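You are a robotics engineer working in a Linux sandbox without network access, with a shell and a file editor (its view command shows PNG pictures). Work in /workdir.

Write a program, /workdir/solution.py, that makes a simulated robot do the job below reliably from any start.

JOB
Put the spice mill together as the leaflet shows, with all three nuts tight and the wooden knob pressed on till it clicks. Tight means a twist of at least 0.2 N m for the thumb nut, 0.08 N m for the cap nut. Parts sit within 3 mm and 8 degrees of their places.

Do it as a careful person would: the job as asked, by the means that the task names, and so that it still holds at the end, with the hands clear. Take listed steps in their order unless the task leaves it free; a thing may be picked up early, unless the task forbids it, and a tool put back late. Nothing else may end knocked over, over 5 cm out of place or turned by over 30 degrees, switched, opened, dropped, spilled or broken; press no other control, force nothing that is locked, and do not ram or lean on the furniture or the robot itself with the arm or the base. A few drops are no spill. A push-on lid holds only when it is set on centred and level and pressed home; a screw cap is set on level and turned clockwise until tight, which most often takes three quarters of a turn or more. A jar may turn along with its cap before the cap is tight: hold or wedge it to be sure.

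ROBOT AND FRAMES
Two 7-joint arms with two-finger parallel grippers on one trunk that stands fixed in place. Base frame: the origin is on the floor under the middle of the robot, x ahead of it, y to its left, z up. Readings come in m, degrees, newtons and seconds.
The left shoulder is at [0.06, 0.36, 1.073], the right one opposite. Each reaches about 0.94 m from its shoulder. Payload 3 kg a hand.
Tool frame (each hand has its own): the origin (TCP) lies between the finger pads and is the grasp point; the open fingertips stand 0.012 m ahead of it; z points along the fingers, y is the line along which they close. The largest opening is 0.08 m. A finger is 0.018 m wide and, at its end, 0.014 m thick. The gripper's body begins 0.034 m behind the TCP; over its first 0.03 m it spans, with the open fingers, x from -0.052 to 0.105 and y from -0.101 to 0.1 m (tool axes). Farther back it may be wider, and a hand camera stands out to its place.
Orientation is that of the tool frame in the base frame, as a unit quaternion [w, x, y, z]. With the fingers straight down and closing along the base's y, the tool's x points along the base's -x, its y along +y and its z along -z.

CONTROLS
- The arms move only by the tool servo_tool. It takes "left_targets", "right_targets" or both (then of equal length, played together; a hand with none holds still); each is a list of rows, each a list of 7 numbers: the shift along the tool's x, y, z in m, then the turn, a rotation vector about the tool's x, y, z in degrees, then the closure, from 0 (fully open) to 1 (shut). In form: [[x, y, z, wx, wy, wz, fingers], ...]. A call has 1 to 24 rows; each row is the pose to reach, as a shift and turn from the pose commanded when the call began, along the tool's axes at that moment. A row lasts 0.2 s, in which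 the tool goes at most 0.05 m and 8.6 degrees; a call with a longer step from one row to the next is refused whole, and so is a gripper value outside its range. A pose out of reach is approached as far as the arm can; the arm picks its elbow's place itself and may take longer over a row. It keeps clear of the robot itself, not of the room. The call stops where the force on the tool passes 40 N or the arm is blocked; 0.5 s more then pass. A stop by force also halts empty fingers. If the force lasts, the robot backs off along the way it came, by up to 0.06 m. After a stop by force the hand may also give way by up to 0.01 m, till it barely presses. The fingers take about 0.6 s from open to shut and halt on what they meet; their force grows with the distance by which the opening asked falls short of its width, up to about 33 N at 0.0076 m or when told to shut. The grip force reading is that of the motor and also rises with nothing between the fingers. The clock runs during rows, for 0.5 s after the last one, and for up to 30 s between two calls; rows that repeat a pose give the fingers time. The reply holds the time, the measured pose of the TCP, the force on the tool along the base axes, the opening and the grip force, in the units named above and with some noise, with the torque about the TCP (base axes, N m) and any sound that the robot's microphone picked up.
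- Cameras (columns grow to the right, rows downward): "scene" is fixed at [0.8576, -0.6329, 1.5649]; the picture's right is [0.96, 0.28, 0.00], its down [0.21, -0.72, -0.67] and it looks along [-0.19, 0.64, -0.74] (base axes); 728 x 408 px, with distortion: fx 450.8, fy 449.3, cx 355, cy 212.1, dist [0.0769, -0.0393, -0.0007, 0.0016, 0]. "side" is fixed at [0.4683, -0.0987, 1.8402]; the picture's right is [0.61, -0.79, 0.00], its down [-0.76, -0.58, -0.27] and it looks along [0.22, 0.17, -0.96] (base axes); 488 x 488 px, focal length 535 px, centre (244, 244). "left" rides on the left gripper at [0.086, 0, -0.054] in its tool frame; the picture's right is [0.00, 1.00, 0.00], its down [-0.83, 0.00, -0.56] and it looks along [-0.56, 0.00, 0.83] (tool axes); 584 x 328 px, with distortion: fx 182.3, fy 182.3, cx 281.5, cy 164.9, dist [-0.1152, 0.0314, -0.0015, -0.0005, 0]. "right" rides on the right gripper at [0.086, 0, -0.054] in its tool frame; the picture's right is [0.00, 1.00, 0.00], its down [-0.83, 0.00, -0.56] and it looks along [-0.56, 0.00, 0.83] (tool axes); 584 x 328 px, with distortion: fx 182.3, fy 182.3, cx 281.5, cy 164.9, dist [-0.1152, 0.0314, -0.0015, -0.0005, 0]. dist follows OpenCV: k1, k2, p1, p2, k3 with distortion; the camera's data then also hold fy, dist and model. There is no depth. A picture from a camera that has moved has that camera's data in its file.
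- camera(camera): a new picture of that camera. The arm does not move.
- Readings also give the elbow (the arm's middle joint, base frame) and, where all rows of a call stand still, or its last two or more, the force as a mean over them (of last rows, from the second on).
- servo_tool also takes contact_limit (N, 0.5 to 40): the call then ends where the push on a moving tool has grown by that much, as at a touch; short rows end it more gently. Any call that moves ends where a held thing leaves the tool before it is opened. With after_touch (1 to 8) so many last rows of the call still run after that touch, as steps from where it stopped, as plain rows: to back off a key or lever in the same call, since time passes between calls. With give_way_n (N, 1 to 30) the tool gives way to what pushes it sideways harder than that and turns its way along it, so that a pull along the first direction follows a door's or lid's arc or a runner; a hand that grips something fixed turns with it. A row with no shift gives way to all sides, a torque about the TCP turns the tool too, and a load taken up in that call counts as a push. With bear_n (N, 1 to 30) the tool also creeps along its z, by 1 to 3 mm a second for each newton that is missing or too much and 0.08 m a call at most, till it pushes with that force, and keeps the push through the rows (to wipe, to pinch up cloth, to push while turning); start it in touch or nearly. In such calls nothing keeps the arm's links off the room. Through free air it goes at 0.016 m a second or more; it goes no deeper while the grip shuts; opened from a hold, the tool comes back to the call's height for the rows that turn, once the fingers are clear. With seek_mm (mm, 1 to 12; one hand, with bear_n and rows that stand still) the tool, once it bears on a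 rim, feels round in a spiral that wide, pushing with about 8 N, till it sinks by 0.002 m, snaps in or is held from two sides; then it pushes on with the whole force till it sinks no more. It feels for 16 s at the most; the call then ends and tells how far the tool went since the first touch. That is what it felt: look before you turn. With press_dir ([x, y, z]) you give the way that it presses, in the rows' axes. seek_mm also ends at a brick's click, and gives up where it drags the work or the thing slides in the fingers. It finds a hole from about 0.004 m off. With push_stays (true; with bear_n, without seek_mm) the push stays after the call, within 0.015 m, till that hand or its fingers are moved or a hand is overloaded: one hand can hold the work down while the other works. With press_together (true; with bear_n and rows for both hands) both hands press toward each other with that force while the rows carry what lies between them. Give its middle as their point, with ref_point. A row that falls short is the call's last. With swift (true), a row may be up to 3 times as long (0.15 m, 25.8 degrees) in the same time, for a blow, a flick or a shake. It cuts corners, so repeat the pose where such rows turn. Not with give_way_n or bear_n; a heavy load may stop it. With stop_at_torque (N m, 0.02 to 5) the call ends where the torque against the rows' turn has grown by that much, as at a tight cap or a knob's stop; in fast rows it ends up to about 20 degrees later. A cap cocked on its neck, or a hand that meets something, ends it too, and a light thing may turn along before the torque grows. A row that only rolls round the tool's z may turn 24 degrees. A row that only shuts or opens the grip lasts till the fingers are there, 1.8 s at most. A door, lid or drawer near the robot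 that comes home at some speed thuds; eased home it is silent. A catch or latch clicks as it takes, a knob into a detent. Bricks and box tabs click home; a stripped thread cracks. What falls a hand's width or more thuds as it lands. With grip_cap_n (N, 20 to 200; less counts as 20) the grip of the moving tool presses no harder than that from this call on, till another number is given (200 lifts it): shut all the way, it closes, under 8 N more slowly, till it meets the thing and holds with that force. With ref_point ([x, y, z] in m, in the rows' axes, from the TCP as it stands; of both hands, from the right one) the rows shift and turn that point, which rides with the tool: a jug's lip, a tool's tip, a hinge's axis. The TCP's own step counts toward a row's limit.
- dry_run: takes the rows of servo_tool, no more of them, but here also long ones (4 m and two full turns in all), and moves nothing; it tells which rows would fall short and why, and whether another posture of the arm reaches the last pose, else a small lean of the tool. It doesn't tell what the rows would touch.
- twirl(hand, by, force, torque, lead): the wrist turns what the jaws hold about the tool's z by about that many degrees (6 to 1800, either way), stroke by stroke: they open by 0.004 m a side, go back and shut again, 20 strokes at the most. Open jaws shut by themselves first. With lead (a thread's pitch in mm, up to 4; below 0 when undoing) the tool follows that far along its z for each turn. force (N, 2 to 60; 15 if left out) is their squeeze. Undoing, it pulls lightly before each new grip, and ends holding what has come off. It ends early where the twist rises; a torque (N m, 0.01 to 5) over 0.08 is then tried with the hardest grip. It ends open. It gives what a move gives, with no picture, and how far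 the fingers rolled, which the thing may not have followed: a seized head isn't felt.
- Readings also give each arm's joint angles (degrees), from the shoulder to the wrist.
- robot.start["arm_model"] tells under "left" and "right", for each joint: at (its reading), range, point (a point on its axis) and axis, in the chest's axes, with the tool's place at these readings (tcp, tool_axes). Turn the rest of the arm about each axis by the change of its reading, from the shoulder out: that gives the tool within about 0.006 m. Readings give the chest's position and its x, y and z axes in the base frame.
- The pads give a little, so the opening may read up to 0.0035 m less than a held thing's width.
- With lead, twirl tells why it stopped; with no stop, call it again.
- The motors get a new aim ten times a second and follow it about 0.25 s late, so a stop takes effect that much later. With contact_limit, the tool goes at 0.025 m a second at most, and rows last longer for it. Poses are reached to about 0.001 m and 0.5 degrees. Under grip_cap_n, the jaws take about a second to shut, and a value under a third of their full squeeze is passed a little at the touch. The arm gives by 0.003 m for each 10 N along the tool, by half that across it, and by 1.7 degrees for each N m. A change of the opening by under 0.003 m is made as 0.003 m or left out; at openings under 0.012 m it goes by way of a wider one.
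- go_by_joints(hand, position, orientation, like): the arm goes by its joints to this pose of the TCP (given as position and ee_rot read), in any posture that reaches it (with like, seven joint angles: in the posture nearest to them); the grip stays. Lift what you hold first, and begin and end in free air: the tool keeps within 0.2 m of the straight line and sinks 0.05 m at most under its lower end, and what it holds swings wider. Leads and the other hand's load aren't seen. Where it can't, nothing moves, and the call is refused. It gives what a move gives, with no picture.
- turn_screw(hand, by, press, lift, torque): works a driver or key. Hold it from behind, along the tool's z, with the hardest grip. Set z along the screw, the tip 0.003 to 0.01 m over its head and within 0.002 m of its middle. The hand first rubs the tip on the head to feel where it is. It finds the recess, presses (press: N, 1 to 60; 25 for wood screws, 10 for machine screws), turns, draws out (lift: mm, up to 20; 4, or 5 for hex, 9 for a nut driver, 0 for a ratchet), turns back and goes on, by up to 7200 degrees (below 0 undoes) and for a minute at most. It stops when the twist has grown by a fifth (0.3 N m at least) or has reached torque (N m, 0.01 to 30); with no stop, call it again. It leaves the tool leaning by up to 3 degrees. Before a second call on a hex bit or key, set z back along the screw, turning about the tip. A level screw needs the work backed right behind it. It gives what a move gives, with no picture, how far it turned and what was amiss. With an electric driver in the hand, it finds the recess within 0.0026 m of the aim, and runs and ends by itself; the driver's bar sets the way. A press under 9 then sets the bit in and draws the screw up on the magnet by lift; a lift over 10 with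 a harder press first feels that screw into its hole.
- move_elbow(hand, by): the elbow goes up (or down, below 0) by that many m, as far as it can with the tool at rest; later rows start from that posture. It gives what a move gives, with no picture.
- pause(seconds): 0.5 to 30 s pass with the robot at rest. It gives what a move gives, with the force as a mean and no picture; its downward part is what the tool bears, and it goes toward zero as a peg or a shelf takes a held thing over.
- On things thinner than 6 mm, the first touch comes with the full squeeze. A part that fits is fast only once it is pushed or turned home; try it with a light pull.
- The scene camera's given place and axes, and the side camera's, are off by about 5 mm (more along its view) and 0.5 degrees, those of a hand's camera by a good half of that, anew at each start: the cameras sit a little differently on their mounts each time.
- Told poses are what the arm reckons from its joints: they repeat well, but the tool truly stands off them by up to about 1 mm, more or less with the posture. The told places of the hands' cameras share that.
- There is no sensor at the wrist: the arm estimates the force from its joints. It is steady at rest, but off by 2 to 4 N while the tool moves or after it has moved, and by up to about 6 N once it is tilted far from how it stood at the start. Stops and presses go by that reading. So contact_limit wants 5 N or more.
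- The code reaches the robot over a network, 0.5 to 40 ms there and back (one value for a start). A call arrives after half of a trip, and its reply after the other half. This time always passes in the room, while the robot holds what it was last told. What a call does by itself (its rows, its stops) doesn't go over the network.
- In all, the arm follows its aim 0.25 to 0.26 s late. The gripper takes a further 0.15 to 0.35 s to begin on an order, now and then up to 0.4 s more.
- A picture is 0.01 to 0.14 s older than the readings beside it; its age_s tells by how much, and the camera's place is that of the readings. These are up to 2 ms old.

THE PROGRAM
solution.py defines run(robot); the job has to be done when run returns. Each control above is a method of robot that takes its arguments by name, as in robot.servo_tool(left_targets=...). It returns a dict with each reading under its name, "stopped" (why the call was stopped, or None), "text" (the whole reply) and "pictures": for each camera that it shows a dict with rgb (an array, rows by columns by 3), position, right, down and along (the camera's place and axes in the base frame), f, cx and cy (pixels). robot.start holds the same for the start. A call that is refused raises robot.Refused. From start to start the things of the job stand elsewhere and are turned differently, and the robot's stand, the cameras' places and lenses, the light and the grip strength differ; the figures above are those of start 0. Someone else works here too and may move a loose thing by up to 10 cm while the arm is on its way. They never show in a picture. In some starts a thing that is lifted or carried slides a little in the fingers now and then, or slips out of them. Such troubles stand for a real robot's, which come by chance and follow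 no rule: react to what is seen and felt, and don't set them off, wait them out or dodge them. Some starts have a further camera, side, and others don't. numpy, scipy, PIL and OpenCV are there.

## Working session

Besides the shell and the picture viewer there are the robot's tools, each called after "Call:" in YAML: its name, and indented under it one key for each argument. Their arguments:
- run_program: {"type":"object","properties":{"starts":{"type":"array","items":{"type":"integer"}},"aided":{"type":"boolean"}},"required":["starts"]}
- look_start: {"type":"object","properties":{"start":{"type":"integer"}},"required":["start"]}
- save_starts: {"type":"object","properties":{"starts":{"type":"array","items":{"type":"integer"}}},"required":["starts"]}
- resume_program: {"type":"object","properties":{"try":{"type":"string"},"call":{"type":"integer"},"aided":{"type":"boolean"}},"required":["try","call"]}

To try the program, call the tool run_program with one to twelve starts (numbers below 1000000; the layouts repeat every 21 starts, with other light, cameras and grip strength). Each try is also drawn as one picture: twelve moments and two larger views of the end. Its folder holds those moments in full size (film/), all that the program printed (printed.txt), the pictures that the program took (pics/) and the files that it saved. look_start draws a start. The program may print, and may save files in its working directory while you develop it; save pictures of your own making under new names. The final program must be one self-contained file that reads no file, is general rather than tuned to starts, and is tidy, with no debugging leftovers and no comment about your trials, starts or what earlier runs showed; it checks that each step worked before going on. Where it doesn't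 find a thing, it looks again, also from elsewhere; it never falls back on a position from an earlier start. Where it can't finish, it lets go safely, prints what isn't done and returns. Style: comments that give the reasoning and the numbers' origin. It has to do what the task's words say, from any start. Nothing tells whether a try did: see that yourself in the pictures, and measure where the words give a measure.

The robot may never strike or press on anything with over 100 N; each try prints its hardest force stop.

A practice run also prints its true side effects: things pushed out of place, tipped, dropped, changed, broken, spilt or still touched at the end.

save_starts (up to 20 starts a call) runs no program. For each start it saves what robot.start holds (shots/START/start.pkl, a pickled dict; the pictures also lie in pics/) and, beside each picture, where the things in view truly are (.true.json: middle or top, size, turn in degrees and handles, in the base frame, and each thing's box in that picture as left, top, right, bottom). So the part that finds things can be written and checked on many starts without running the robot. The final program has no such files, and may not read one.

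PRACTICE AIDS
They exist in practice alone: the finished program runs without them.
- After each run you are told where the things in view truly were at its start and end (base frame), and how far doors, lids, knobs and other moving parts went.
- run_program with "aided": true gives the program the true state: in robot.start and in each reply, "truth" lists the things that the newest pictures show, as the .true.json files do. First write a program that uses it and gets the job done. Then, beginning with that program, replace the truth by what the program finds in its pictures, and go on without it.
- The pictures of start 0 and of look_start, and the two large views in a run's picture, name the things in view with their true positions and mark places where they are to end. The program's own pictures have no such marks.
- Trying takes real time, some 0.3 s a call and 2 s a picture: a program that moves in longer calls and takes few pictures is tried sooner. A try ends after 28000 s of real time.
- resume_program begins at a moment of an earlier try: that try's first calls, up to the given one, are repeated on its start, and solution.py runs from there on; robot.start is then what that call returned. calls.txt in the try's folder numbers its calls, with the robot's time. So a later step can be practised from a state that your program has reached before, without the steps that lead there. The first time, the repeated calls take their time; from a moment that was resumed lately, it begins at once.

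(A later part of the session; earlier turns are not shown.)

```bash
cd /workdir && cat src/d_arm.py src/e_plan.py
```

```text
def pointing(toward, tilt=0.0, roll=0.0):
    """The tool's axes with its camera side toward a bearing, and the fingers tilted from straight down that way."""
    return turn(Z, toward) @ turn(Y, -tilt) @ np.diag([1.0, -1.0, -1.0]) @ turn(X, roll)


def stretch(shoulder, pose):
    """How far the wrist must be from the shoulder: it lies 207 mm behind the TCP and 88 mm off the tool's axis."""
    arm = pose.p - pose.R[:, 2] * 207 - shoulder
    along = arm @ pose.R[:, 2]
    return float(np.hypot(along, np.sqrt(max(arm @ arm - along ** 2, 0)) - 88))


class Arm:
    """One arm. Every move is planned from the measured pose, so errors don't add up."""

    def __init__(self, robot, name):
        self.robot, self.name, self.side = robot, name, 1 if name == "left" else -1
        self.shoulder = np.array([60.0, 360.0 * self.side, 1073.0])
        self.reply, self.mount = robot.start, Pose()
        self.model = robot.start["arm_model"][name]
        self.load, self.held, self.girth = None, None, 0.0  # the part in the fingers, its pose in the tool's axes, and its width
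        self.closure, self.heard = float(np.clip(1 - self.width / 80, 0, 1)), ""

    def read(self, key):
        return self.reply[f"{self.name}_{key}"]

    @property
    def pose(self):
        w, x, y, z = self.read("ee_rot")
        return Pose(np.array(self.read("position")) * 1000, Rotation.from_quat([x, y, z, w]).as_matrix())

    @property
    def width(self):
        return self.read("gripper_width") * 1000

    @property
    def lost(self):
        """Whether the load has left the jaws: they are shut (the hopper's wall reads 3 mm) or on something else."""
        return self.load is not None and (self.width < 1.5 or abs(self.width - self.girth) > max(3, 0.15 * self.girth))

    @property
    def short(self):
        """Whether the last move ended at a limit of the arm."""
        return any("out of reach" in key for key in self.reply)

    def rows(self, poses):
        here, rows, last = self.pose.inverse(), [], np.zeros(3)
        for step in (here @ pose for pose in poses):
            # Past half a turn the rotation vector has to grow on, not flip over.
            spin = Rotation.from_matrix(step.R).as_rotvec(degrees=True)
            last = min(spin, spin - 360 * unit(spin), key=lambda option: np.linalg.norm(option - last))
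            rows.append([*map(float, step.p / 1000), *map(float, last), self.closure])
        return rows

    def servo(self, rows, **options):
        self.reply = self.robot.servo_tool(**{f"{self.name}_targets": rows}, **options)
        self.closure = rows[-1][6]
        self.heard += str(self.reply.get("heard", ""))
        return not self.reply["stopped"] and not self.short

    def play(self, poses, **options):
        """Follow poses; False if the arm was stopped or fell short."""
        return all(self.servo(self.rows(poses[i:i + 24]), **options) for i in range(0, len(poses), 24))

    def winding(self, pose):
        """The bearing of the tool's x, counted so that the wrist's dead zone is never crossed."""
        middle = bearing(pose.p - self.shoulder) + 132 * self.side
        return middle + wrap(bearing(pose.R[:, 1]) + 90 - middle)

    def between(self, a, b, step=35.0, swing=7.0):
        """Poses from a to b, the TCP in a straight line and the wrist turning the way that it can."""
        spin = self.winding(b) - self.winding(a)
        unspun = b.turned(Z, -spin)
        count = int(max(1, np.ceil(np.linalg.norm(b.p - a.p) / step), np.ceil(np.hypot(spin, a.angle_to(unspun)) / swing)))
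        return [a.toward(unspun, k / count).turned(Z, spin * k / count) for k in range(1, count + 1)]

    def drawn_in(self, a, b, step=25.0, swing=6.0):
        """The poses between a and b, drawn in toward the shoulder where a turning wrist would be out of reach."""
        limit = max(705, stretch(self.shoulder, a), stretch(self.shoulder, b)) + 1
        poses = []
        for pose in self.between(a, b, step, swing):
            while stretch(self.shoulder, pose) > limit:
                pose = pose.shifted(-2 * heading(bearing(pose.p - self.shoulder)))
            poses.append(pose)
        return poses

    def move(self, *goals, step=25.0, **options):
        """Go through goals; False if the arm was stopped or fell short."""
        return all(self.play(self.drawn_in(self.pose, goal, step), **options) for goal in goals)

    def settle(self, goal, within=0.6):
        """Go to goal, and take up what the servo leaves over."""
        for _ in range(3):
            if np.linalg.norm(self.pose.p - goal.p) < within and self.pose.angle_to(goal) < 0.3:
                break
            if not self.move(goal, step=5, contact_limit=10):
                break

    def withdraw(self, by):
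        """Draw the hand slowly out of a tight place. A finger that rubs on something is given three tries to get by."""
        goal = self.pose.shifted(by)
        return any(self.move(goal, step=5, contact_limit=10) for _ in range(3))

    def can(self, *goals):
        """Whether the joints allow the way through goals from the posture that the arm has now."""
        stations = [self.pose, *goals]
        poses = [pose for a, b in zip(stations, goals) for pose in self.drawn_in(a, b, step=150, swing=30)]
        reply = self.robot.dry_run(**{f"{self.name}_targets": self.rows(poses[:24])})
        return not any("fall short" in key for key in reply)

    def tool_at(self, joints):
        """The tool's pose at these joint angles."""
        chain, model = Pose(Z * self.shoulder[2]), self.model
        for angle, at, point, axis in zip(joints, model["at"], np.array(model["point"]) * 1000, model["axis"]):
            chain = chain @ Pose().turned(unit(np.array(axis)), angle - at, point)
        return chain @ Pose(np.array(model["tcp"]) * 1000, Rotation.from_matrix(np.transpose(model["tool_axes"])).as_matrix())

    def posture(self, tool):
        """Joint angles that reach tool with the elbow up and the forearm little rolled, or None if there are none."""
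        def misses(joints):
            miss = tool.inverse() @ self.tool_at(joints)
            return [*miss.p, *(3 * Rotation.from_matrix(miss.R).as_rotvec(degrees=True)), joints[2] / 50, joints[4] / 100]

        out = bearing(tool.p - self.shoulder)
        low, high = np.transpose(self.model["range"]) + [[4], [-4]]
        first = np.clip([-out * self.side, 45, 0, 85, 0, 30, (self.winding(tool) - out) * self.side - 180], low + 1, high - 1)
        best = least_squares(misses, first, bounds=(low, high), ftol=1e-3)
        return best.x if np.linalg.norm(best.fun[:6]) < 1 else None

    def unwind(self, goal):
        """Go to goal by the joints, into a plain posture."""
        joints, (x, y, z, w) = self.posture(goal), Rotation.from_matrix(goal.R).as_quat()
        self.reply = self.robot.go_by_joints(hand=self.name, position=(goal.p / 1000).tolist(), orientation=[float(c) for c in (w, x, y, z)],
                                             **({} if joints is None else {"like": joints.tolist()}))

    def fingers(self, width, **options):
        self.servo([[0.0] * 6 + [float(np.clip(1 - width / 80, 0, 1))]], **options)

    def look(self):
        picture = self.robot.camera(camera=self.name)["pictures"][self.name]
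        return View(picture, self.mount, self.pose, self.width)


class Hold:
    """A way to hold a part: the tool's pose in the part's axes, the part's width there, and the turns
    about the part's own axis at which the same hold can be taken. cost ranks it among the others."""

    def __init__(self, tool, width, turns, cost):
        self.tool, self.width, self.turns, self.cost = tool, width, turns, cost


ALL_ROUND = range(0, 360, 10)


def pinches(width, point, tilts, turns=ALL_ROUND, toward=0, cost=0.0):
    """Holds with upright pads and the TCP at point. The first tilt is the best."""
    return [Hold(Pose(point, pointing(toward, tilt)), width, turns, cost + abs(tilt - tilts[0]) / 15) for tilt in tilts]


class Part:
    """One thing on the table. period is the turn after which it looks the same (10 stands for round) and seat
    its place in the case's axes. Counted from that place upward, it begins to go over the shaft or a stud
    at entry, can last catch on something at ledge, and is let go at short. girths tell where it can be pinched
    when it has fallen over: a point, the line of the pinch (None: across its axis) and the width there."""

    def __init__(self, name, shape, material, period, seat=None, entry=0, ledge=0, short=0, holds=(), girths=()):
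        self.name, self.shape, self.material, self.period = name, shape, material, period
        self.seat = None if seat is None else Pose(seat)
        self.entry, self.ledge, self.short = entry, ledge, short
        self.holds, self.spare_holds, self.girths = holds, (), girths
        self.reversible = shape in (RING, BRIDGE, SPACER)  # the same either way up
        self.pose, self.taken_from, self.turned = None, None, 0.0
        self.seated, self.astray = False, False  # astray: it may have fallen over

    @property
    def tipped(self):
        return self.pose.lean > 12

    @cached_property
    def rests(self):
        return [rest for rest in rests(self.shape, self.period) if rest.lean < 170 or not self.reversible]


def make_parts():
    """All things, the large and plainly coloured ones first: in this order they are looked for."""
    # At a tilt of 35 degrees the hand's camera looks straight down, past the held part onto its seat.
    # A tilted fingertip's lowest corner lies 15 mm under the TCP; the heights keep it 1.5 mm or more over the table
    # and over what lies round the seat. Cone and ring go 80 mm down the shaft, which passes the palm at 42 degrees.
    tilts, along_bar = (35, 45, 25, 15), (10, 0, 20, 30, 40, -10, -20)
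    # The hopper is wider than the jaws, so they take its wall, which leans by 21 degrees, at the rim.
    rim = [Hold(Pose([-38.5, 0, 38.9], turn(Y, -21) @ pointing(side, 38)), 4.0, ALL_ROUND, 0) for side in (-90, 90)]
    bar = [hold for x in (-28, 0, 28) for hold in pinches(26, (x, 0, 16.7), along_bar, (0, 180))]
    # The crank's hub turns in the fingers until it lies flat on them, at 30 degrees to its arm.
    hub = pinches(23.4, (0, 0, 16.7), along_bar, (-30, 30, 150, 210)) + pinches(25.5, (0, 0, 16.7), along_bar, (0, 180), cost=3)

    def girths(level, width, height):
        return [((0, 0, level), None, width), ((0, 0, height / 2), Z, height)]

    def thumb_nut(name, stud):
        return Part(name, NUT, "brass", 10, (stud, 0, 150), 10, 10, 6, pinches(26.8, (0, 0, 19), (*tilts, 0)), girths(10, 26.8, 15))

    parts = [Part("case", CASE, "dark wood", 360), Part("leaflet", LEAFLET, None, 360),
             Part("hopper", HOPPER, "brass", 10, (0, 0, 97), 95, 8, 0, rim, [((0, 0, 5), None, 60)]),
             Part("holder", HOLDER, "pale wood", 90),
             Part("shaft", SHAFT, "steel", 10, (0, 0, 60.5), 20, 20, 0, pinches(9.4, (0, 0, 100), tilts),
                  [((0, 0, level), None, 9.4) for level in (98, 62, 8)]),
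             Part("drawer", DRAWER, "pale wood", 360, (0, -52, 14), 0, 0, 0, pinches(59, (0, -4.5, 30), (45, 35), [0], 90),
                  [((0, 41, 14), X, 52), ((0, 12, 24), X, 52), ((0, 81.5, 30), Y, 3.5)]),
             Part("bridge", BRIDGE, "iron", 180, (0, 0, 140), 52, 20, 0, bar),
             Part("crank", CRANK, "red", 360, (0, 0, 172), 20, 9, 0, hub, [((85, 0, 22), X, 5.5)]),
             Part("spacer", SPACER, "blue", 10, (0, 0, 160), 32, 11, 0, pinches(27.8, (0, 0, 17), tilts), girths(6, 27.8, 12)),
             Part("ring", RING, "steel", 60, (0, 0, 84), 108, 9, 0, pinches(44.6, (0, -6, 26), (42, 50), range(0, 360, 60), 90), [((0, 0, 10.6), None, 48)]),
             Part("bush", BUSH, "bronze", 10, (0, 0, 140), 52, 10, 0, pinches(23.4, (0, 0, 26.5), tilts), girths(15, 23.4, 20)),
             thumb_nut("thumb nut", STUDS[0]), thumb_nut("second thumb nut", STUDS[1]),
             # The crank's far end gives by 10 mm under a light push, so the knob goes below its seat.
             Part("knob", KNOB, "pale wood", 10, (85, 0, 182), 16, 5, -5, pinches(25.8, (0, 0, 33), tilts), girths(26, 25.8, 34)),
             Part("cap nut", CAP, "iron", 10, (0, 0, 182), 10, 10, 6, pinches(26.2, (0, 0, 19), (*tilts, 0)), girths(8, 26.2, 21)),
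             # Held low on its taper, the cone is let go on the shaft's hexagon and slides the rest of the way.
             Part("cone", CONE, "steel", 60, (0, 0, 84), 108, 17, 6, pinches(25.5, (-6, 0, 21), (42, 50), range(0, 360, 5)), girths(9, 26, 24))]
    parts = {part.name: part for part in parts}
    parts["crank"].spare_holds = [hold for toward in range(0, 360, 30) for hold in pinches(5.9, (85, 0, 27), (35, 45), [0], toward)]
    parts["drawer"].spare_holds = [hold for toward in (90, 270) for y in (25, 70) for hold in pinches(52, (0, y, 31), (20, 0, 40), [0], toward)]
    return parts


def fallen_holds(part, pose):
    """The holds on a part that has fallen over and lies at pose. The pad's middle is at a girth or, near the table, its lowest corner."""
    holds, axis = [], pose.R[:, 2]
    for point, line, width in part.girths if pose.lean > 12 else ():
        if line is not None:
            lines = [pose.R @ line] * int(abs(pose.R[2] @ line) < 0.4)
        else:
            lines = [np.cross(Z, axis)] if flat(axis) > 0.5 else [heading(angle) for angle in range(0, 180, 30)]
        # Beyond these tilts the camera or the housing opposite it meets the table.
        for across, side, tilt in itertools.product(lines, (-90, 90), (-30, -15, 0, 20, 35, 50)):
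            R, corner = pointing(bearing(across) + side, tilt), np.array([-9 * np.sign(tilt), 0, 12])
            inward = np.array([0, 0, 4]) - corner
            on_pad = corner + inward * min(1, (pose(point)[2] - TABLE - 1.5) / (R @ inward)[2])
            holds.append(Hold(pose.inverse() @ Pose(pose(point) - R @ on_pad, R), width, [0], 0))
    return holds


def hand_boxes(opening):
    """The hand as boxes (lowest and highest corner) in the tool's axes; the fingertips come first."""
    half = opening / 2
    fingers = [((-x, half, z0), (x, half + y, z1)) for x, y, z0, z1 in
               ((9, 14, -9, 12), (9.5, 17.5, -14, -9), (10, 21.5, -19, -14), (11, 26, -36, -19))]
    boxes = [box for low, high in fingers for box in ((low, high), ((low[0], -high[1], low[2]), (high[0], -low[1], high[2])))]
    return np.array(boxes + [((-17, -101, -70), (17, 101, -34)), ((-32, -103, -110), (32, 103, -70)),  # palm
                             ((-53, -35, -95), (-17, 35, -44)),  # the housing opposite the camera
                             ((17, -16, -80), (80, 16, -65)), ((78, -14, -80), (106, 14, -46)),  # camera
                             ((-50, -50, -260), (50, 50, -110))], float)  # wrist


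def gap(pose, boxes, cloud, within=25.0):
    """The least distance, up to within, between boxes that stand at pose and the points of cloud."""
    points = pose.inverse()(cloud)
    points = points[((points > boxes[:, 0].min(0) - within) & (points < boxes[:, 1].max(0) + within)).all(1)]
    for low, high in boxes if len(points) else ():
        outside = np.maximum(np.maximum(low - points, points - high), 0)
        within = min(within, float(np.sqrt(np.einsum("ij,ij->i", outside, outside).min())))
    return within


def wrist_of(arm, tool):
    back = arm.shoulder - tool.p
    return tool.p - tool.R[:, 2] * 207 + 88 * unit(back - tool.R[:, 2] * (back @ tool.R[:, 2]))


def wrist_gap(arm, tool, cloud):
    """The wrist's joints fill a ball of 75 mm."""
    return float(np.linalg.norm(cloud - wrist_of(arm, tool), axis=1).min(initial=500.0)) - 75


def headroom(tool, boxes):
    """How far the lowest corner of boxes, which stand at tool, is over the table."""
    return tool(np.stack([np.where(corner, boxes[:, 1], boxes[:, 0]) for corner in itertools.product((0, 1), repeat=3)]))[..., 2].min() - TABLE


def room(arm, tool, opening, cloud, way=Z):
    """The least gap between the hand and the points of cloud or the table, as it comes to tool from along way."""
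    boxes = hand_boxes(opening)
    cloud = cloud[np.hypot(*(cloud - tool.p)[:, :2].T) < 330]
    gaps = [gap(tool.shifted(way * lift), boxes, cloud, 10) for lift in (0, 8, 20, 40, 70, 110)]
    # The fingertips are meant to come within 1.5 mm of the table.
    tips = np.inf if headroom(tool, boxes[:8]) > 0.5 else 0
    return min(tips, headroom(tool, boxes[8:]), wrist_gap(arm, tool, cloud), *gaps)


def wrist_bend(arm, tool):
    """Roughly the sixth joint's angle with the elbow up, from the upper arm's 327 mm and the forearm's 393 mm."""
    out = heading(bearing(tool.p - arm.shoulder))
    wrist = wrist_of(arm, tool) - arm.shoulder
    span = np.linalg.norm(wrist)
    inner = np.arccos(np.clip((393 ** 2 + span ** 2 - 327 ** 2) / (2 * 393 * span), -1, 1))
    return 78 + np.degrees(np.arcsin(wrist[2] / span) - inner - np.arctan2(tool.R[:, 2] @ out, -tool.R[2, 2]))


def strain(arm, tool):
    """How ill a pose suits the arm; infinite where it is out of reach, near the wrist's dead zone or too far from upright."""
    length = max(stretch(arm.shoulder, tool.shifted(Z * lift)) for lift in (0, 60))
    twist = (arm.winding(tool) - bearing(tool.p - arm.shoulder)) * arm.side
    if length > 714 or not -35 < twist < 290 or tool.lean < 118 or abs(tool.R[2, 1]) > 0.5:
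        return np.inf
    # The sixth joint ends at -33 degrees. At 0 the wrist is straight, and may flip over and wind up to its stops;
    # fingers that point down, or to the arm's own side, keep it bent.
    bend = wrist_bend(arm, tool)
    aside = np.degrees(np.arcsin(tool.R[:, 2] @ heading(bearing(tool.p - arm.shoulder) + 90 * arm.side)))
    return max(length - 690, 0) / 10 + abs(twist - 15) / 60 + max(18 - max(bend, aside), 0) / 8 + max(-18 - bend, 0) / 6


def effort(arm, tool, opening, cloud, way=Z, wanted=7.0):
    """The cost of bringing the hand to tool: its strain, and each millimetre of room that is lacking."""
    cost = strain(arm, tool)
    if cost < np.inf:
        free = room(arm, tool, opening, cloud, way)
        cost += max(wanted - free, 0) if free > 1.2 else np.inf
    return cost


class Plan:
    """One move of a part: the arm, the tool's pose in the part's axes, the jaws' width and where the part goes."""

    def __init__(self, cost, arm, grip, width, goal):
        self.cost, self.arm, self.grip, self.width, self.goal = cost, arm, grip, width, goal


def opening_for(width):
    return min(80.0, width + 16)


def approach(pose, tool):
    """The way back from a grip on a part at pose. Fingers come straight down to what stands, and along their own line to what has fallen."""
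    return -tool.R[:, 2] if pose.lean > 12 else Z


def grips(arms, part, pose, cloud, holds):
    """The holds that can be taken on part at pose, as {(arm, hold): {turn: cost}}."""
    def cost(arm, hold, angle):
        tool, opening = pose @ Pose.upright((0, 0, 0), angle) @ hold.tool, opening_for(hold.width)
        way = approach(pose, tool)
        total = effort(arm, tool, opening, cloud, way)
        if way is not Z and total < np.inf:
            own = pose(part.shape.walls)
            if min(room(arm, tool, opening, own, way), room(arm, tool.shifted(way * 48), opening, np.vstack([cloud, own]))) < 1.2:
                return np.inf
        return total

    holds = [hold for hold in holds if gap(hold.tool, hand_boxes(0)[8:], part.shape.walls) > 3]
    found = {(arm, hold): {angle: cost(arm, hold, angle) for angle in hold.turns} for arm in arms for hold in holds}
    found = {key: {angle: cost for angle, cost in costs.items() if cost < np.inf} for key, costs in found.items()}
    return {key: costs for key, costs in found.items() if costs}


def plans(part, takes, goal, cloud, way=Z):
    """The moves that bring part from one of the grips in takes to goal, or to a pose that looks like it; best first."""
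    found = []
    for (arm, hold), costs in takes.items():
        placing = {}
        for (angle, cost), spin in itertools.product(costs.items(), range(0, 360, part.period)):
            total = (angle + spin) % 360
            if total not in placing:
                placing[total] = effort(arm, goal @ Pose.upright((0, 0, 0), total) @ hold.tool, hold.width + 5, cloud, way, 5.0)
            if placing[total] < np.inf:
                found.append((cost + placing[total] + hold.cost, arm, hold, angle, spin))
    found.sort(key=lambda option: option[0])
    return [Plan(cost, arm, Pose.upright((0, 0, 0), angle) @ hold.tool, hold.width, goal.turned(Z, spin))
            for cost, arm, hold, angle, spin in found[:200]]
```

```bash
cd /workdir && cat src/f_find.py src/g_bench.py
```

```text
def ramp(values, zero, one):
    return np.clip((values - zero) / (one - zero), 0, 1)


def hued(centre, width, least, most=2.0):
    return lambda hue, saturation, _: (np.exp(-0.5 * (wrap(hue - centre) / width) ** 2) * ramp(saturation, least - 0.15, least)
                                       * ramp(saturation, most + 0.2, most))


# How much a pixel's hue, saturation and brightness look like each material. Glints on metal are paler and yellower.
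MATERIALS = {"dark wood": hued(21, 6, 0.35), "pale wood": hued(34, 5, 0.28, 0.52), "red": hued(2, 8, 0.4), "blue": hued(220, 15, 0.3),
             "brass": lambda *tones: np.maximum(hued(40, 5, 0.55)(*tones), hued(57, 7, 0.25)(*tones)),
             "bronze": lambda *tones: np.maximum(hued(22, 5, 0.4)(*tones), hued(32, 5, 0.3)(*tones) * ramp(tones[2], 0.8, 1)),
             "iron": lambda _, saturation, light: ramp(saturation, 0.3, 0.18) * ramp(light, 0.65, 0.45),
             "steel": lambda _, saturation, light: ramp(saturation, 0.25, 0.14) * ramp(abs(light - 1), 0.1, 0.3) * ramp(light, 0.15, 0.35),
             "table": lambda _, saturation, light: ramp(saturation, 0.25, 0.12) * ramp(light, 0.55, 0.85)}
# The table top as far as the arms get, in cells of 2 mm.
CELL = 2.0
CELLS = np.stack(np.meshgrid(np.arange(500, 1060, CELL), np.arange(-520, 560, CELL), [TABLE], indexing="ij"), -1)[:, :, 0]


def stencil(points):
    """A filter that is 1 in all over the footprint of points, and one that is so over a band round it."""
    half = int(np.hypot(*points[:, :2].T).max() / CELL) + 6
    inside = np.zeros((2 * half + 1,) * 2, np.uint8)
    inside[tuple(np.rint(points[:, :2].T / CELL).astype(int) + half)] = 1
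    inside = cv2.morphologyEx(inside, cv2.MORPH_CLOSE, np.ones((3, 3), np.uint8))
    filled = np.uint8(binary_fill_holes(inside))
    band = grown(filled, 4) - grown(filled, 1)
    return np.float32(inside / inside.sum()), np.float32(band / band.sum())


class Search:
    """Looks for one part in several views, among the pixels that the (shape, pose) pairs in hiding leave open."""

    def __init__(self, views, part, hiding):
        self.views, self.part, self.hiding = views, part, hiding
        self.layers = [np.float32(np.dstack([MATERIALS[part.material](*view.tones), 1 - MATERIALS["table"](*view.tones), np.ones(view.rgb.shape[:2])])
                                  * view.uncovered(hiding)[..., None]) for view in views]

    @cached_property
    def vacant(self):
        """The cells that no known thing stands on, or leans over as the leaflet does."""
        taken = np.zeros(CELLS.shape[:2], np.uint8)
        for shape, pose in self.hiding:
            for corners in shape.corners:
                cells = np.rint((pose(corners) - CELLS[0, 0])[:, 1::-1] / CELL).astype(np.int32)
                cv2.fillConvexPoly(taken, cv2.convexHull(cells), 1)
        return taken == 0

    def swept(self, level):
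        """The part's colour, and all that isn't table, laid onto a plane over the table.
        What truly lies in that plane falls onto itself from every view."""
        points, total = cv2.resize(CELLS, None, fx=0.25, fy=0.25, interpolation=cv2.INTER_AREA) + Z * level, 0
        for view, layers in zip(self.views, self.layers):
            pixels, weight = (cv2.resize(np.float32(coarse), CELLS.shape[1::-1]) for coarse in (view.project(points), view.worth(points)))
            total = total + cv2.remap(layers, pixels, None, cv2.INTER_LINEAR) * weight[..., None]
        return (total[..., i] / (total[..., 2] + 0.05) for i in (0, 1))

    def guesses(self, rest, near):
        """Poses at the three best places for the footprint of the part at rest, each with the yaws that fit there."""
        skin = rest(self.part.shape.skin)
        colour, clutter = self.swept(np.percentile(skin[:, 2], 70))
        yaws = np.arange(0, self.part.period if rest.lean < 1 or rest.lean > 179 else 360, 10 if np.ptp(skin) > 60 else 15)
        scores = np.array([cv2.filter2D(colour, -1, inside) - 0.4 * cv2.filter2D(colour + clutter, -1, band)
                           for inside, band in (stencil(skin @ turn(Z, yaw).T) for yaw in yaws)])
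        best = scores.max(0) * (self.vacant | (self.part.shape is CASE)) * (1 if near is None else np.hypot(*(CELLS - near)[..., :2].T).T < 50)
        peaks = np.argwhere((best == maximum_filter(best, 13)) & (best > max(0.03, 0.6 * best.max())))
        for i, j in sorted(peaks, key=lambda peak: -best[tuple(peak)])[:3]:
            window = np.s_[max(i - 5, 0):i + 6, max(j - 5, 0):j + 6]
            for yaw, score in zip(yaws, scores):
                if score[window].max() > 0.85 * best[i, j]:
                    yield Pose.upright(CELLS[window].reshape(-1, 3)[score[window].argmax()], yaw) @ rest

    def judge(self, pose, reach=4):
        """Fit the edges from a guess; returns the merit, from 0 to 1, and the pose. Edges and colour count alike."""
        shape = self.part.shape
        middle, skin = pose(shape.middle), pose(shape.skin[::7])
        hiding = [(other, place) for other, place in self.hiding if flat(place.p - middle) < 200]
        worth = [view.shows(skin, hiding).mean() * view.worth(middle) for view in self.views]
        chosen = [i for i in np.argsort(worth)[-3:] if worth[i] > 0.3 * max(worth)]
        spins = self.part.period > 10 or 1 < pose.lean < 179
        pose, quality = fit([self.views[i] for i in chosen], shape, pose, on_top(reach) + [("spin", Z, 8, middle)] * spins, hiding)
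        inside, outside = np.zeros(3), np.zeros(3)
        for i in chosen:
            mask = self.views[i].silhouette(shape, pose)
            inside += self.layers[i][mask > 0].sum(0)
            outside += self.layers[i][grown(mask, 4) > grown(mask, 1)].sum(0)
        return (quality + inside[0] / (inside[2] + 1) - outside[0] / (outside[2] + 1)) / 2, pose

    def ranked(self, rests, near=None):
        """The merits and poses of all guesses, best first."""
        return sorted((self.judge(pose) for rest in rests for pose in self.guesses(rest, near)), key=lambda found: -found[0])

    def best(self, rests, near=None):
        return next(iter(self.ranked(rests, near)), (0, None))


def find_leaflet(views, hiding):
    """The leaflet's pose, or None: on its plane, and on no other, the print from all views falls together."""
    greys = [np.log(view.rgb.mean(2) + 10) for view in views]
    details = [(cv2.GaussianBlur(grey, (0, 0), 1.5) - cv2.GaussianBlur(grey, (0, 0), 6)) * view.uncovered(hiding) for view, grey in zip(views, greys)]

    def laid(pose, step, top):
        board = pose(np.stack(np.meshgrid(np.arange(-500, 501, step), [0], np.arange(25, top, 5.0)), -1)[0])
        return np.array([cv2.remap(detail, np.float32(view.project(board)), None, cv2.INTER_LINEAR) for view, detail in zip(views, details)])

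    def agreement(pose):
        seen = laid(pose, 5, 130)
        return (seen.sum(0) ** 2).sum() / (seen ** 2).sum()

    def standing(x, yaw):
        return Pose([x, 0, TABLE], turn(Z, yaw) @ turn(X, -LEAFLET_LEAN))

    x, yaw = max(itertools.product(range(860, 1050, 6), range(-110, -69, 3)), key=lambda option: agreement(standing(*option)))
    pose = max((standing(x + dx, yaw + by) for dx in range(-4, 5, 2) for by in (-1.5, 0, 1.5)), key=agreement)
    # Its two lowest rows of four drawings, 100 mm apart, tell where its middle is. A part beside it shows in one row at most.
    seen = laid(pose, 2, 180)
    rows = np.array_split(np.maximum(seen.sum(0) ** 2 - (seen ** 2).sum(0), 0), 2, axis=1)
    drawn = np.minimum(*(row.mean(1) for row in rows)) ** 0.25
    middle = np.convolve(drawn, 1 - np.cos(np.arange(201) * np.pi / 25), "same").argmax()
    return pose @ Pose(X * (2 * middle - 500)) if agreement(pose) > 2 else None


class Mishap(Exception):
    """A step went wrong in a way that another attempt may put right."""


class Bench:
    """What stands on the table, and the arms' moves among it."""

    def __init__(self, robot):
        self.robot, self.parts = robot, make_parts()
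        self.arms, self.case = [Arm(robot, "left"), Arm(robot, "right")], self.parts["case"]
        self.working = list(self.arms)  # the arms that are not parked

    def standing(self, *but):
        return [part for part in self.parts.values() if part.pose is not None and part not in but]

    def loose(self, *but):
        return [part for part in self.standing(*but) if part.holds and not part.seated]

    def cloud(self, *but):
        """Points all over the things. One that was taken and is now astray may be anywhere, but most likely at its seat."""
        unseen = [part for part in self.parts.values() if part.pose is None and part.astray and part.taken_from and part not in but]
        return np.vstack([np.zeros((0, 3)), *(part.pose(part.shape.skin) for part in self.standing(*but)),
                          *((self.case.pose @ self.seat_of(part))(part.shape.skin) for part in unseen)])

    def hiding(self, part, within=np.inf):
        """The neighbours that may hide some of part."""
        return [(other.shape, other.pose) for other in self.standing(part) if within == np.inf or flat(other.pose.p - part.pose.p) < within]

    def seat_of(self, part):
        """Where part belongs, in the case's axes. Cone and crank are keyed to the shaft, and the knob goes with the crank."""
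        if part.shape is KNOB and self.parts["crank"].seated:
            return self.case.pose.inverse() @ self.parts["crank"].pose @ Pose([85, 0, 10])
        if part.shape in (CONE, CRANK) and self.parts["shaft"].seated:
            return part.seat.turned(Z, wrap(self.parts["shaft"].pose.yaw - self.case.pose.yaw, 60))
        return part.seat

    def over_seat(self, part):
        return part.entry > 0 and flat(part.pose.p - self.case.pose(self.seat_of(part).p)) < 10 and part.pose.p[2] > TABLE + 50

    def move_case(self, pose):
        """Take a new pose of the case; what is mounted on it goes along."""
        before, self.case.pose = self.case.pose, Pose.upright(pose.p, pose.yaw)
        for part in self.standing():
            if part.seated:
                part.pose = self.case.pose @ before.inverse() @ part.pose

    def clearance(self, arm, tool, cloud):
        """The least gap between the hand with its load, at tool, and the points of cloud. A loose part
        may have been moved meanwhile, so the table counts as 30 mm higher."""
        cloud, boxes = cloud[cloud[:, 2] > tool.p[2] - 150], hand_boxes(arm.width)
        least = min(headroom(tool, boxes) - 30, gap(tool, boxes, cloud), wrist_gap(arm, tool, cloud))
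        if arm.load:
            shape, pose = arm.load.shape, tool @ arm.held
            least = min(least, pose(shape.points)[:, 2].min() - TABLE - 30, gap(pose, np.array([[shape.low, shape.high]]), cloud))
        return least

    def route(self, arm, start, goal):
        """The stations from start to goal: up, across at the lowest level that clears everything by 15 mm, and down."""
        cloud = self.cloud(arm.load)
        for level in range(int(min(start.p[2], goal.p[2])), 1120, 15):
            a, b = (pose.shifted(Z * max(0, level - pose.p[2])) for pose in (start, goal))
            if all(self.clearance(arm, tool, cloud) >= 15 for tool in arm.drawn_in(a, b)):
                break
        return [pose for before, pose in zip((start, a, b), (a, b, goal)) if np.linalg.norm(pose.p - before.p) + pose.angle_to(before) > 0.5]

    def aloft(self, arm, pose):
        """pose, raised to where a move by the joints clears the mill and the leaflet: it may sink by 50 mm and stray by 200."""
        pose = pose.shifted(Z * max(0, 1070 - pose.p[2]))
        while pose.p[0] > 760 or stretch(arm.shoulder, pose) > 690:
            pose = pose.shifted(-10 * heading(bearing(pose.p - arm.shoulder)))
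        return pose

    def follow(self, arm, goal):
        """Take the route to goal; False if the arm fell short."""
        stations = self.route(arm, arm.pose, goal)
        arrived = arm.move(*stations)
        if arm.lost or stations and arm.reply["stopped"]:
            raise Mishap(f"the {arm.name} arm was held up on its way, or lost its load")
        return arrived

    def go(self, arm, goal, *then):
        """Bring the tool to goal, in a posture from which it can go on through then. Straight moves let
        the elbow wander and may wind the wrist up to its stops; a move by the joints puts that right.
        That move goes high, so with a load it is made only if there is no other way."""
        joints = arm.read("joint angles")
        wound = abs(joints[2]) > 60 or abs(joints[4]) > 110 or then and (abs(joints[2]) > 45 or abs(joints[4]) > 100 or joints[5] < 0)
        if wound and not arm.load or not arm.can(*self.route(arm, arm.pose, goal), *then) or not self.follow(arm, goal):
            self.note("unwind", arm, joints)
            self.follow(arm, self.aloft(arm, arm.pose))
            arm.unwind(self.aloft(arm, goal))
            self.note("unwound", arm, arm.read("joint angles"))
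            if not self.follow(arm, goal):
                raise Mishap(f"the {arm.name} arm fell short")

    def travel(self, arm, goal, *then):
        """As go, with the other arm out of the way."""
        for other in [other for other in self.working if other is not arm]:
            self.park(other)
        self.working = [arm]
        self.go(arm, goal, *then)

    def park(self, arm):
        """Take the arm off the table, to its own side."""
        toward = np.clip(arm.winding(arm.pose) * arm.side, 70, 180) * arm.side
        self.go(arm, Pose([610, 430 * arm.side, 1090], pointing(toward)))
        self.working = [other for other in self.working if other is not arm]
```

```bash
cd /workdir && cat src/h_eyes.py
```

```text
def eye_pose(target, distance, toward, tilt):
    """The tool's pose that puts target in the middle of the hand camera's picture."""
    R = pointing(toward, tilt)
    return Pose(target - R @ (CAMERA.p + CAMERA.R[:, 2] * distance), R)


class Eyes(Bench):
    """Finding things with the hands' cameras."""

    # A thing that is there has a merit of 0.6 to 0.9, a chance likeness or a shadow one of 0.5 at most.
    FOUND = 0.52

    def __init__(self, robot):
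        super().__init__(robot)
        self.calibrated, self.ground = False, None  # ground: where things have stood, so that there is table for sure
        self.setbacks = 0  # the failed attempts at the step in hand

    def view_from(self, arm, pose):
        """A picture from pose, or from as near it as reach and room allow."""
        cloud = self.cloud(arm.load)
        while stretch(arm.shoulder, pose) > 700 or self.clearance(arm, pose, cloud) < 15:
            pose = pose.shifted(-5 * heading(bearing(pose.p - arm.shoulder)) if stretch(arm.shoulder, pose) > 700 else Z * 5)
        self.travel(arm, pose)
        return arm.look()

    def sweep(self, arm):
        """Six views of the arm's half of the table from 300 mm over it. Each setback shifts them, to see round what hid a thing."""
        aside = (0, 45, -45)[self.setbacks % 3]
        ys = [55 + arm.side * out + aside for out in (350, 205, 60)]
        arm.fingers(80)
        return [self.view_from(arm, Pose([x, y, 975], pointing(0, tilt))) for x, tilt, row in ((676, 20, ys), (780, 35, ys[::-1])) for y in row]

    def calibrate(self, arm, sweep):
        """Find how the arm's camera truly sits on its mount. Four views of the case with the wrist turned
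        differently tell its shift; those of the sweep, which have the case off to one side, tell its roll."""
        case, out = self.case.pose, bearing(self.case.pose.p - arm.shoulder)
        views = [self.view_from(arm, eye_pose(case([0, 0, 100]), distance, out + twist * arm.side, tilt))
                 for twist, tilt, distance in ((0, 45, 200), (0, 20, 220), (90, 0, 210), (180, 0, 210))]
        for view in views:
            view.camera = view.told
        # Each view alone finds the case off by the camera's shift, turned as the camera was.
        seen = [fit([view], CASE, case, [*on_top(10), ("slide", Z, 10)])[0].p for view in views]
        solution = np.linalg.lstsq(np.vstack([np.c_[np.eye(3, 2), -view.told.R] for view in views]), np.concatenate(seen - Z * TABLE), rcond=None)[0]
        mount, case, _ = fit_mount(views, Pose(solution[2:]), CASE, Pose([*solution[:2], TABLE], case.R), (2.5, 1.5, 1.0))
        arm.mount, case, quality = fit_mount(views + sweep, mount, CASE, case, (4, 2.5, 1.5, 1.0, 0.8))
        self.note("mount", arm, case, quality)
        if quality < 0.6:
            raise Mishap("the case was not seen well")
        self.move_case(case)
        return views

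    def find_case(self, views):
        search = Search(views, self.case, [(part.shape, part.pose) for part in self.standing() if part.shape is LEAFLET or part.seated])
        merit, pose = search.judge(self.case.pose) if self.calibrated else (0, None)
        if merit < self.FOUND:
            merit, pose = search.best(self.case.rests[:1])
        self.note("found", self.case, merit, pose)
        if merit < 0.3:
            raise Mishap("the case was not found")
        # From above it looks the same both ways round; the drawer's slot is on the side that can be worked from.
        self.move_case(pose.turned(Z, 180 * (pose.R[0, 1] < 0)))

    def examine(self, part, near):
        """Find out how part lies, from three close views of the place near."""
        arm = min(self.arms, key=lambda arm: flat(near - arm.shoulder) + 60 * (arm not in self.working))
        out, spot = bearing(near - arm.shoulder), np.array([*near[:2], TABLE])
        arm.fingers(80)
        views = [self.view_from(arm, eye_pose(spot + heading(out + way) * 55, 160, out, 38)) for way in (180, 75, -75)]
        merit, pose = Search(views, part, self.hiding(part)).best(part.rests, spot)
        self.note("examined", part, merit, pose, views)
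        part.pose, part.astray = (pose, False) if merit > self.FOUND else (None, True)

    def find(self, views, part):
        """Look for part all over the table. What may have fallen over, or is in doubt, gets a closer look."""
        search, examined = Search(views, part, self.hiding(part)), []
        merit, pose = (0, None) if part.astray or part.shape is SHAFT else search.best(part.rests[:1])
        if merit > self.FOUND + 0.04:
            part.pose = pose
        else:
            for merit, pose in search.ranked(part.rests):
                spot = pose(part.shape.middle)
                if part.pose is None and merit > 0.2 and len(examined) < 3 and all(flat(spot - other) > 40 for other in examined):
                    examined.append(spot)
                    self.examine(part, spot)
        self.note("found", part, merit, part.pose)

    def survey(self):
        """Look over the whole table, and take the place of everything that isn't mounted anew."""
        sweeps = {arm: self.sweep(arm) for arm in self.arms[::-1]}
        views = [view for sweep in sweeps.values() for view in sweep]
        self.note("survey", views)
        self.find_case(views)
        if not self.calibrated:
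            ahead = [self.calibrate(arm, sweeps[arm])[0] for arm in self.arms]
            self.parts["leaflet"].pose = find_leaflet(ahead + [view for sweep in sweeps.values() for view in sweep[3:]], [(CASE, self.case.pose)])
            self.calibrated = True
        for part in self.loose():
            if self.over_seat(part):
                self.inspect(self.working[0], part, 0.58)
        wanted = [part for part in self.parts.values() if part.material and part is not self.case and not part.seated]
        for part in wanted:
            if part.pose is not None and not self.over_seat(part):
                merit, pose = Search(views, part, self.hiding(part)).judge(part.pose)
                self.note("found", part, merit, pose)
                part.pose = pose if merit > self.FOUND + 0.04 and not part.astray else None
        # What is astray comes last, when all else is accounted for.
        for part in sorted(wanted, key=lambda part: part.astray):
            if part.pose is None and part.shape is SHAFT and self.parts["holder"].pose is not None:
                standing = self.parts["holder"].pose.shifted(Z * 7)
                merit, pose = Search(views, part, self.hiding(part)).judge(standing)
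                self.note("found", part, merit, pose)
                part.pose, part.astray = (standing, False) if merit > 0.3 else (None, True)
            if part.pose is None:
                self.find(views, part)
            if part.pose is None and part.entry and part.taken_from:
                self.inspect(self.working[0], part, 0.58 if self.setbacks < 3 else 0.5)
        missing = [part.name for part in wanted if part.pose is None]
        if missing and self.setbacks < 3:
            raise Mishap(f"not found: {', '.join(missing)}")
        self.ground = self.ground or Delaunay(self.cloud(self.parts["leaflet"])[::20, :2])

    def confirm(self, arm, part, reach):
        """Look at part from where the hand is, and take its place from that picture."""
        view, middle, guesses, freedoms = arm.look(), part.pose(part.shape.middle), [part.pose], on_top(reach)
        if part.period > 90 or part.tipped or part.period == 60 and reach > 3:
            freedoms.append(("spin", Z, reach, middle))
        if reach > 3 and not part.tipped and part.shape is CONE:
            guesses = [part.pose.turned(Z, spin) for spin in (0, -15, 15, 30)]
        if reach > 3 and not part.tipped and part.shape is CRANK:  # from afar its two ends look alike
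            guesses.append(part.pose.turned(Z, 180, part.pose([41.5, 0, 0])))
        pose, quality = fit_best(view, part.shape, guesses, freedoms, self.hiding(part, 130))
        self.note("confirm", view, part, pose, quality)
        # Bright steel shows its edges poorly. After a setback the part has just been found again, so a poor view is believed sooner.
        if quality < max((0.42 if part.shape is SHAFT else 0.5) - 0.06 * self.setbacks, 0.3):
            raise Mishap(f"the {part.name} is not where it was")
        part.pose = pose

    def see_case(self, view, reach=3, hiding=()):
        """Take the case's place anew, as this view has it."""
        case, quality = fit([view], CASE, self.case.pose, on_top(reach, reach / 2), [*hiding, *self.hiding(self.case, 100)])
        self.note("case", case.p - self.case.pose.p, case.yaw - self.case.pose.yaw, quality)
        if quality < 0.55:
            raise Mishap("the case is not where it was")
        self.move_case(case)
        return view

    def sight(self, arm):
        """Measure the held part and the case in one picture, so that the camera's own errors cancel."""
        part, view, tool = arm.load, arm.look(), arm.pose
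        pads, guess = unit(tool.R[:, 1] * [1, 1, 0]), tool @ arm.held
        freedoms = [("slide", np.cross(pads, Z), 3), ("slide", pads, 1)] + [("spin", Z, 2)] * (part.shape in (CRANK, BRIDGE, DRAWER))
        if part.shape is CONE:
            # It tapers by 1 in 3, so the jaws' width tells how far it has slid down in them.
            guess = guess.shifted(Z * 3 * min(arm.width - arm.girth + 0.3, 0))
            pose, quality = fit_best(view, CONE, [guess.turned(Z, spin) for spin in (0, -15, 15, 30)], [*freedoms, ("spin", Z, 8)])
            self.note("sight", view, arm, pose, quality, pose, quality)
        else:
            pose, quality = fit([view], part.shape, guess, freedoms)
            # Its height shows only in its size, so a slide in the fingers is believed only where it fits clearly better.
            slid, slid_quality = fit([view], part.shape, guess.shifted(-Z * 3), [*freedoms, ("slide", Z, 6)])
            self.note("sight", view, arm, pose, quality, slid, slid_quality)
            if slid.p[2] < pose.p[2] - 3 and slid_quality > quality + 0.12:
                pose, quality = slid, slid_quality
        if part.shape is SHAFT:  # only from so near does the small hexagon show how it is turned
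            top, _ = fit_best(view, SHAFT_TOP, [pose.turned(Z, spin) for spin in range(-30, 30, 10)],
                              [("slide", np.cross(pads, Z), 1.5), ("slide", pads, 1), ("spin", Z, 5), ("slide", Z, 1.5)])
            self.note("shaft yaw", wrap(top.yaw - pose.yaw), _)
            pose = pose.turned(Z, top.yaw - pose.yaw)
        arm.held = tool.inverse() @ pose
        if quality < 0.3:
            raise Mishap(f"the {part.name} sits askew in the fingers")
        return self.see_case(view, 4, [(part.shape, pose)])

    def overlook(self, arm, height):
        """A view of the mill at that height, from 30 degrees off the vertical and clear of the fingers."""
        out = bearing(self.case.pose.p - arm.shoulder) + (25 + 15 * (self.setbacks % 2)) * arm.side
        return self.view_from(arm, eye_pose(self.case.pose([0, 0, max(height, 110)]) - heading(out) * 70, 170, out, 45))

    def fit_crank(self, view, pose, reach, droop, freedom, hiding):
        """Fit the crank on the shaft, turned by up to reach from pose. Until the cap nut is down, its far end
        droops by up to 13 degrees. After a setback it may have been swung anywhere."""
        spins = range(0, 360, 10) if self.setbacks and reach > 10 else range(-(reach // 10) * 10, reach + 1, 10)
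        guesses = [pose.turned(pose.R[:, 1], droop).turned(Z, spin) for spin in spins]
        return max((fit([view], CRANK, guess, [("spin", Z, 5), ("spin", guess.R[:, 1], droop + 1), freedom(guess)], hiding)
                    for guess in guesses), key=lambda found: found[1])

    def inspect(self, arm, part, least):
        """See how high part has come to rest over its seat; it counts as seated, as caught higher up, or as astray.
        A part that is there shows 0.65 to 0.95 of its edges, and what lies round an empty seat up to 0.55 of them."""
        view = self.see_case(self.overlook(arm, part.seat.p[2]))
        if part.shape is KNOB and self.parts["crank"].seated:
            self.see_crank(view, 20, [(KNOB, self.case.pose @ self.seat_of(part))])
        # A nut stays on the start of its thread until it is turned, and the knob on its catch until it is pressed.
        seat = self.case.pose @ self.seat_of(part)
        rest = Pose.upright(seat.p + Z * {NUT: 6, CAP: 6, KNOB: 3}.get(part.shape, 0), (seat if part.pose is None else part.pose).yaw)
        hiding = [(other.shape, other.pose) for other in self.standing(part) if other.seated or other is self.case]
        if part.shape is CRANK:
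            pose, quality = self.fit_crank(view, rest.shifted(Z * 6), 20, 7, lambda _: ("slide", Z, 8), hiding)
        else:
            freedoms = [("spin", Z, 30)] if part.shape is RING else on_top(1.5) if part.shape is KNOB else []
            pose, quality = fit([view], part.shape, rest, [("slide", Z, 3), *freedoms], hiding)
            raised, raised_quality = fit([view], part.shape, rest.shifted(Z * 6), [("slide", Z, 14), *freedoms], hiding)
            if raised_quality > quality + 0.08:
                pose, quality = raised, raised_quality
        high = pose.p[2] - rest.p[2]
        self.note("inspect", view, part, pose, high, quality)
        part.astray = quality < least or high < -7
        part.seated = not part.astray and high < 4.5
        part.pose = None if part.astray else Pose.upright(rest.p + Z * high * (not part.seated), pose.yaw)

    def turn_crank(self, pose):
        """Take a new pose of the mounted crank; the knob goes along."""
        self.parts["crank"].pose, knob = pose, self.parts["knob"]
        if knob.seated:
            knob.pose = self.case.pose @ self.seat_of(knob)

    def see_crank(self, view, reach, hiding=()):
        """Take the mounted crank's turn anew, and its slack on the shaft."""
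        crank = self.parts["crank"]
        hiding = [*hiding, *((part.shape, part.pose) for part in self.standing(crank) if part.seated and part.pose.p[2] > crank.pose.p[2] + 5)]
        droop = 1 if self.parts["cap nut"].turned > 2000 else 6
        pose, quality = self.fit_crank(view, crank.pose, reach, droop, lambda guess: ("slide", heading(guess.yaw), 1), hiding)
        self.note("confirm", view, crank, pose, quality)
        if quality < 0.5:
            raise Mishap("the crank is not where it was")
        self.turn_crank(Pose.upright(pose.p, pose.yaw))
```

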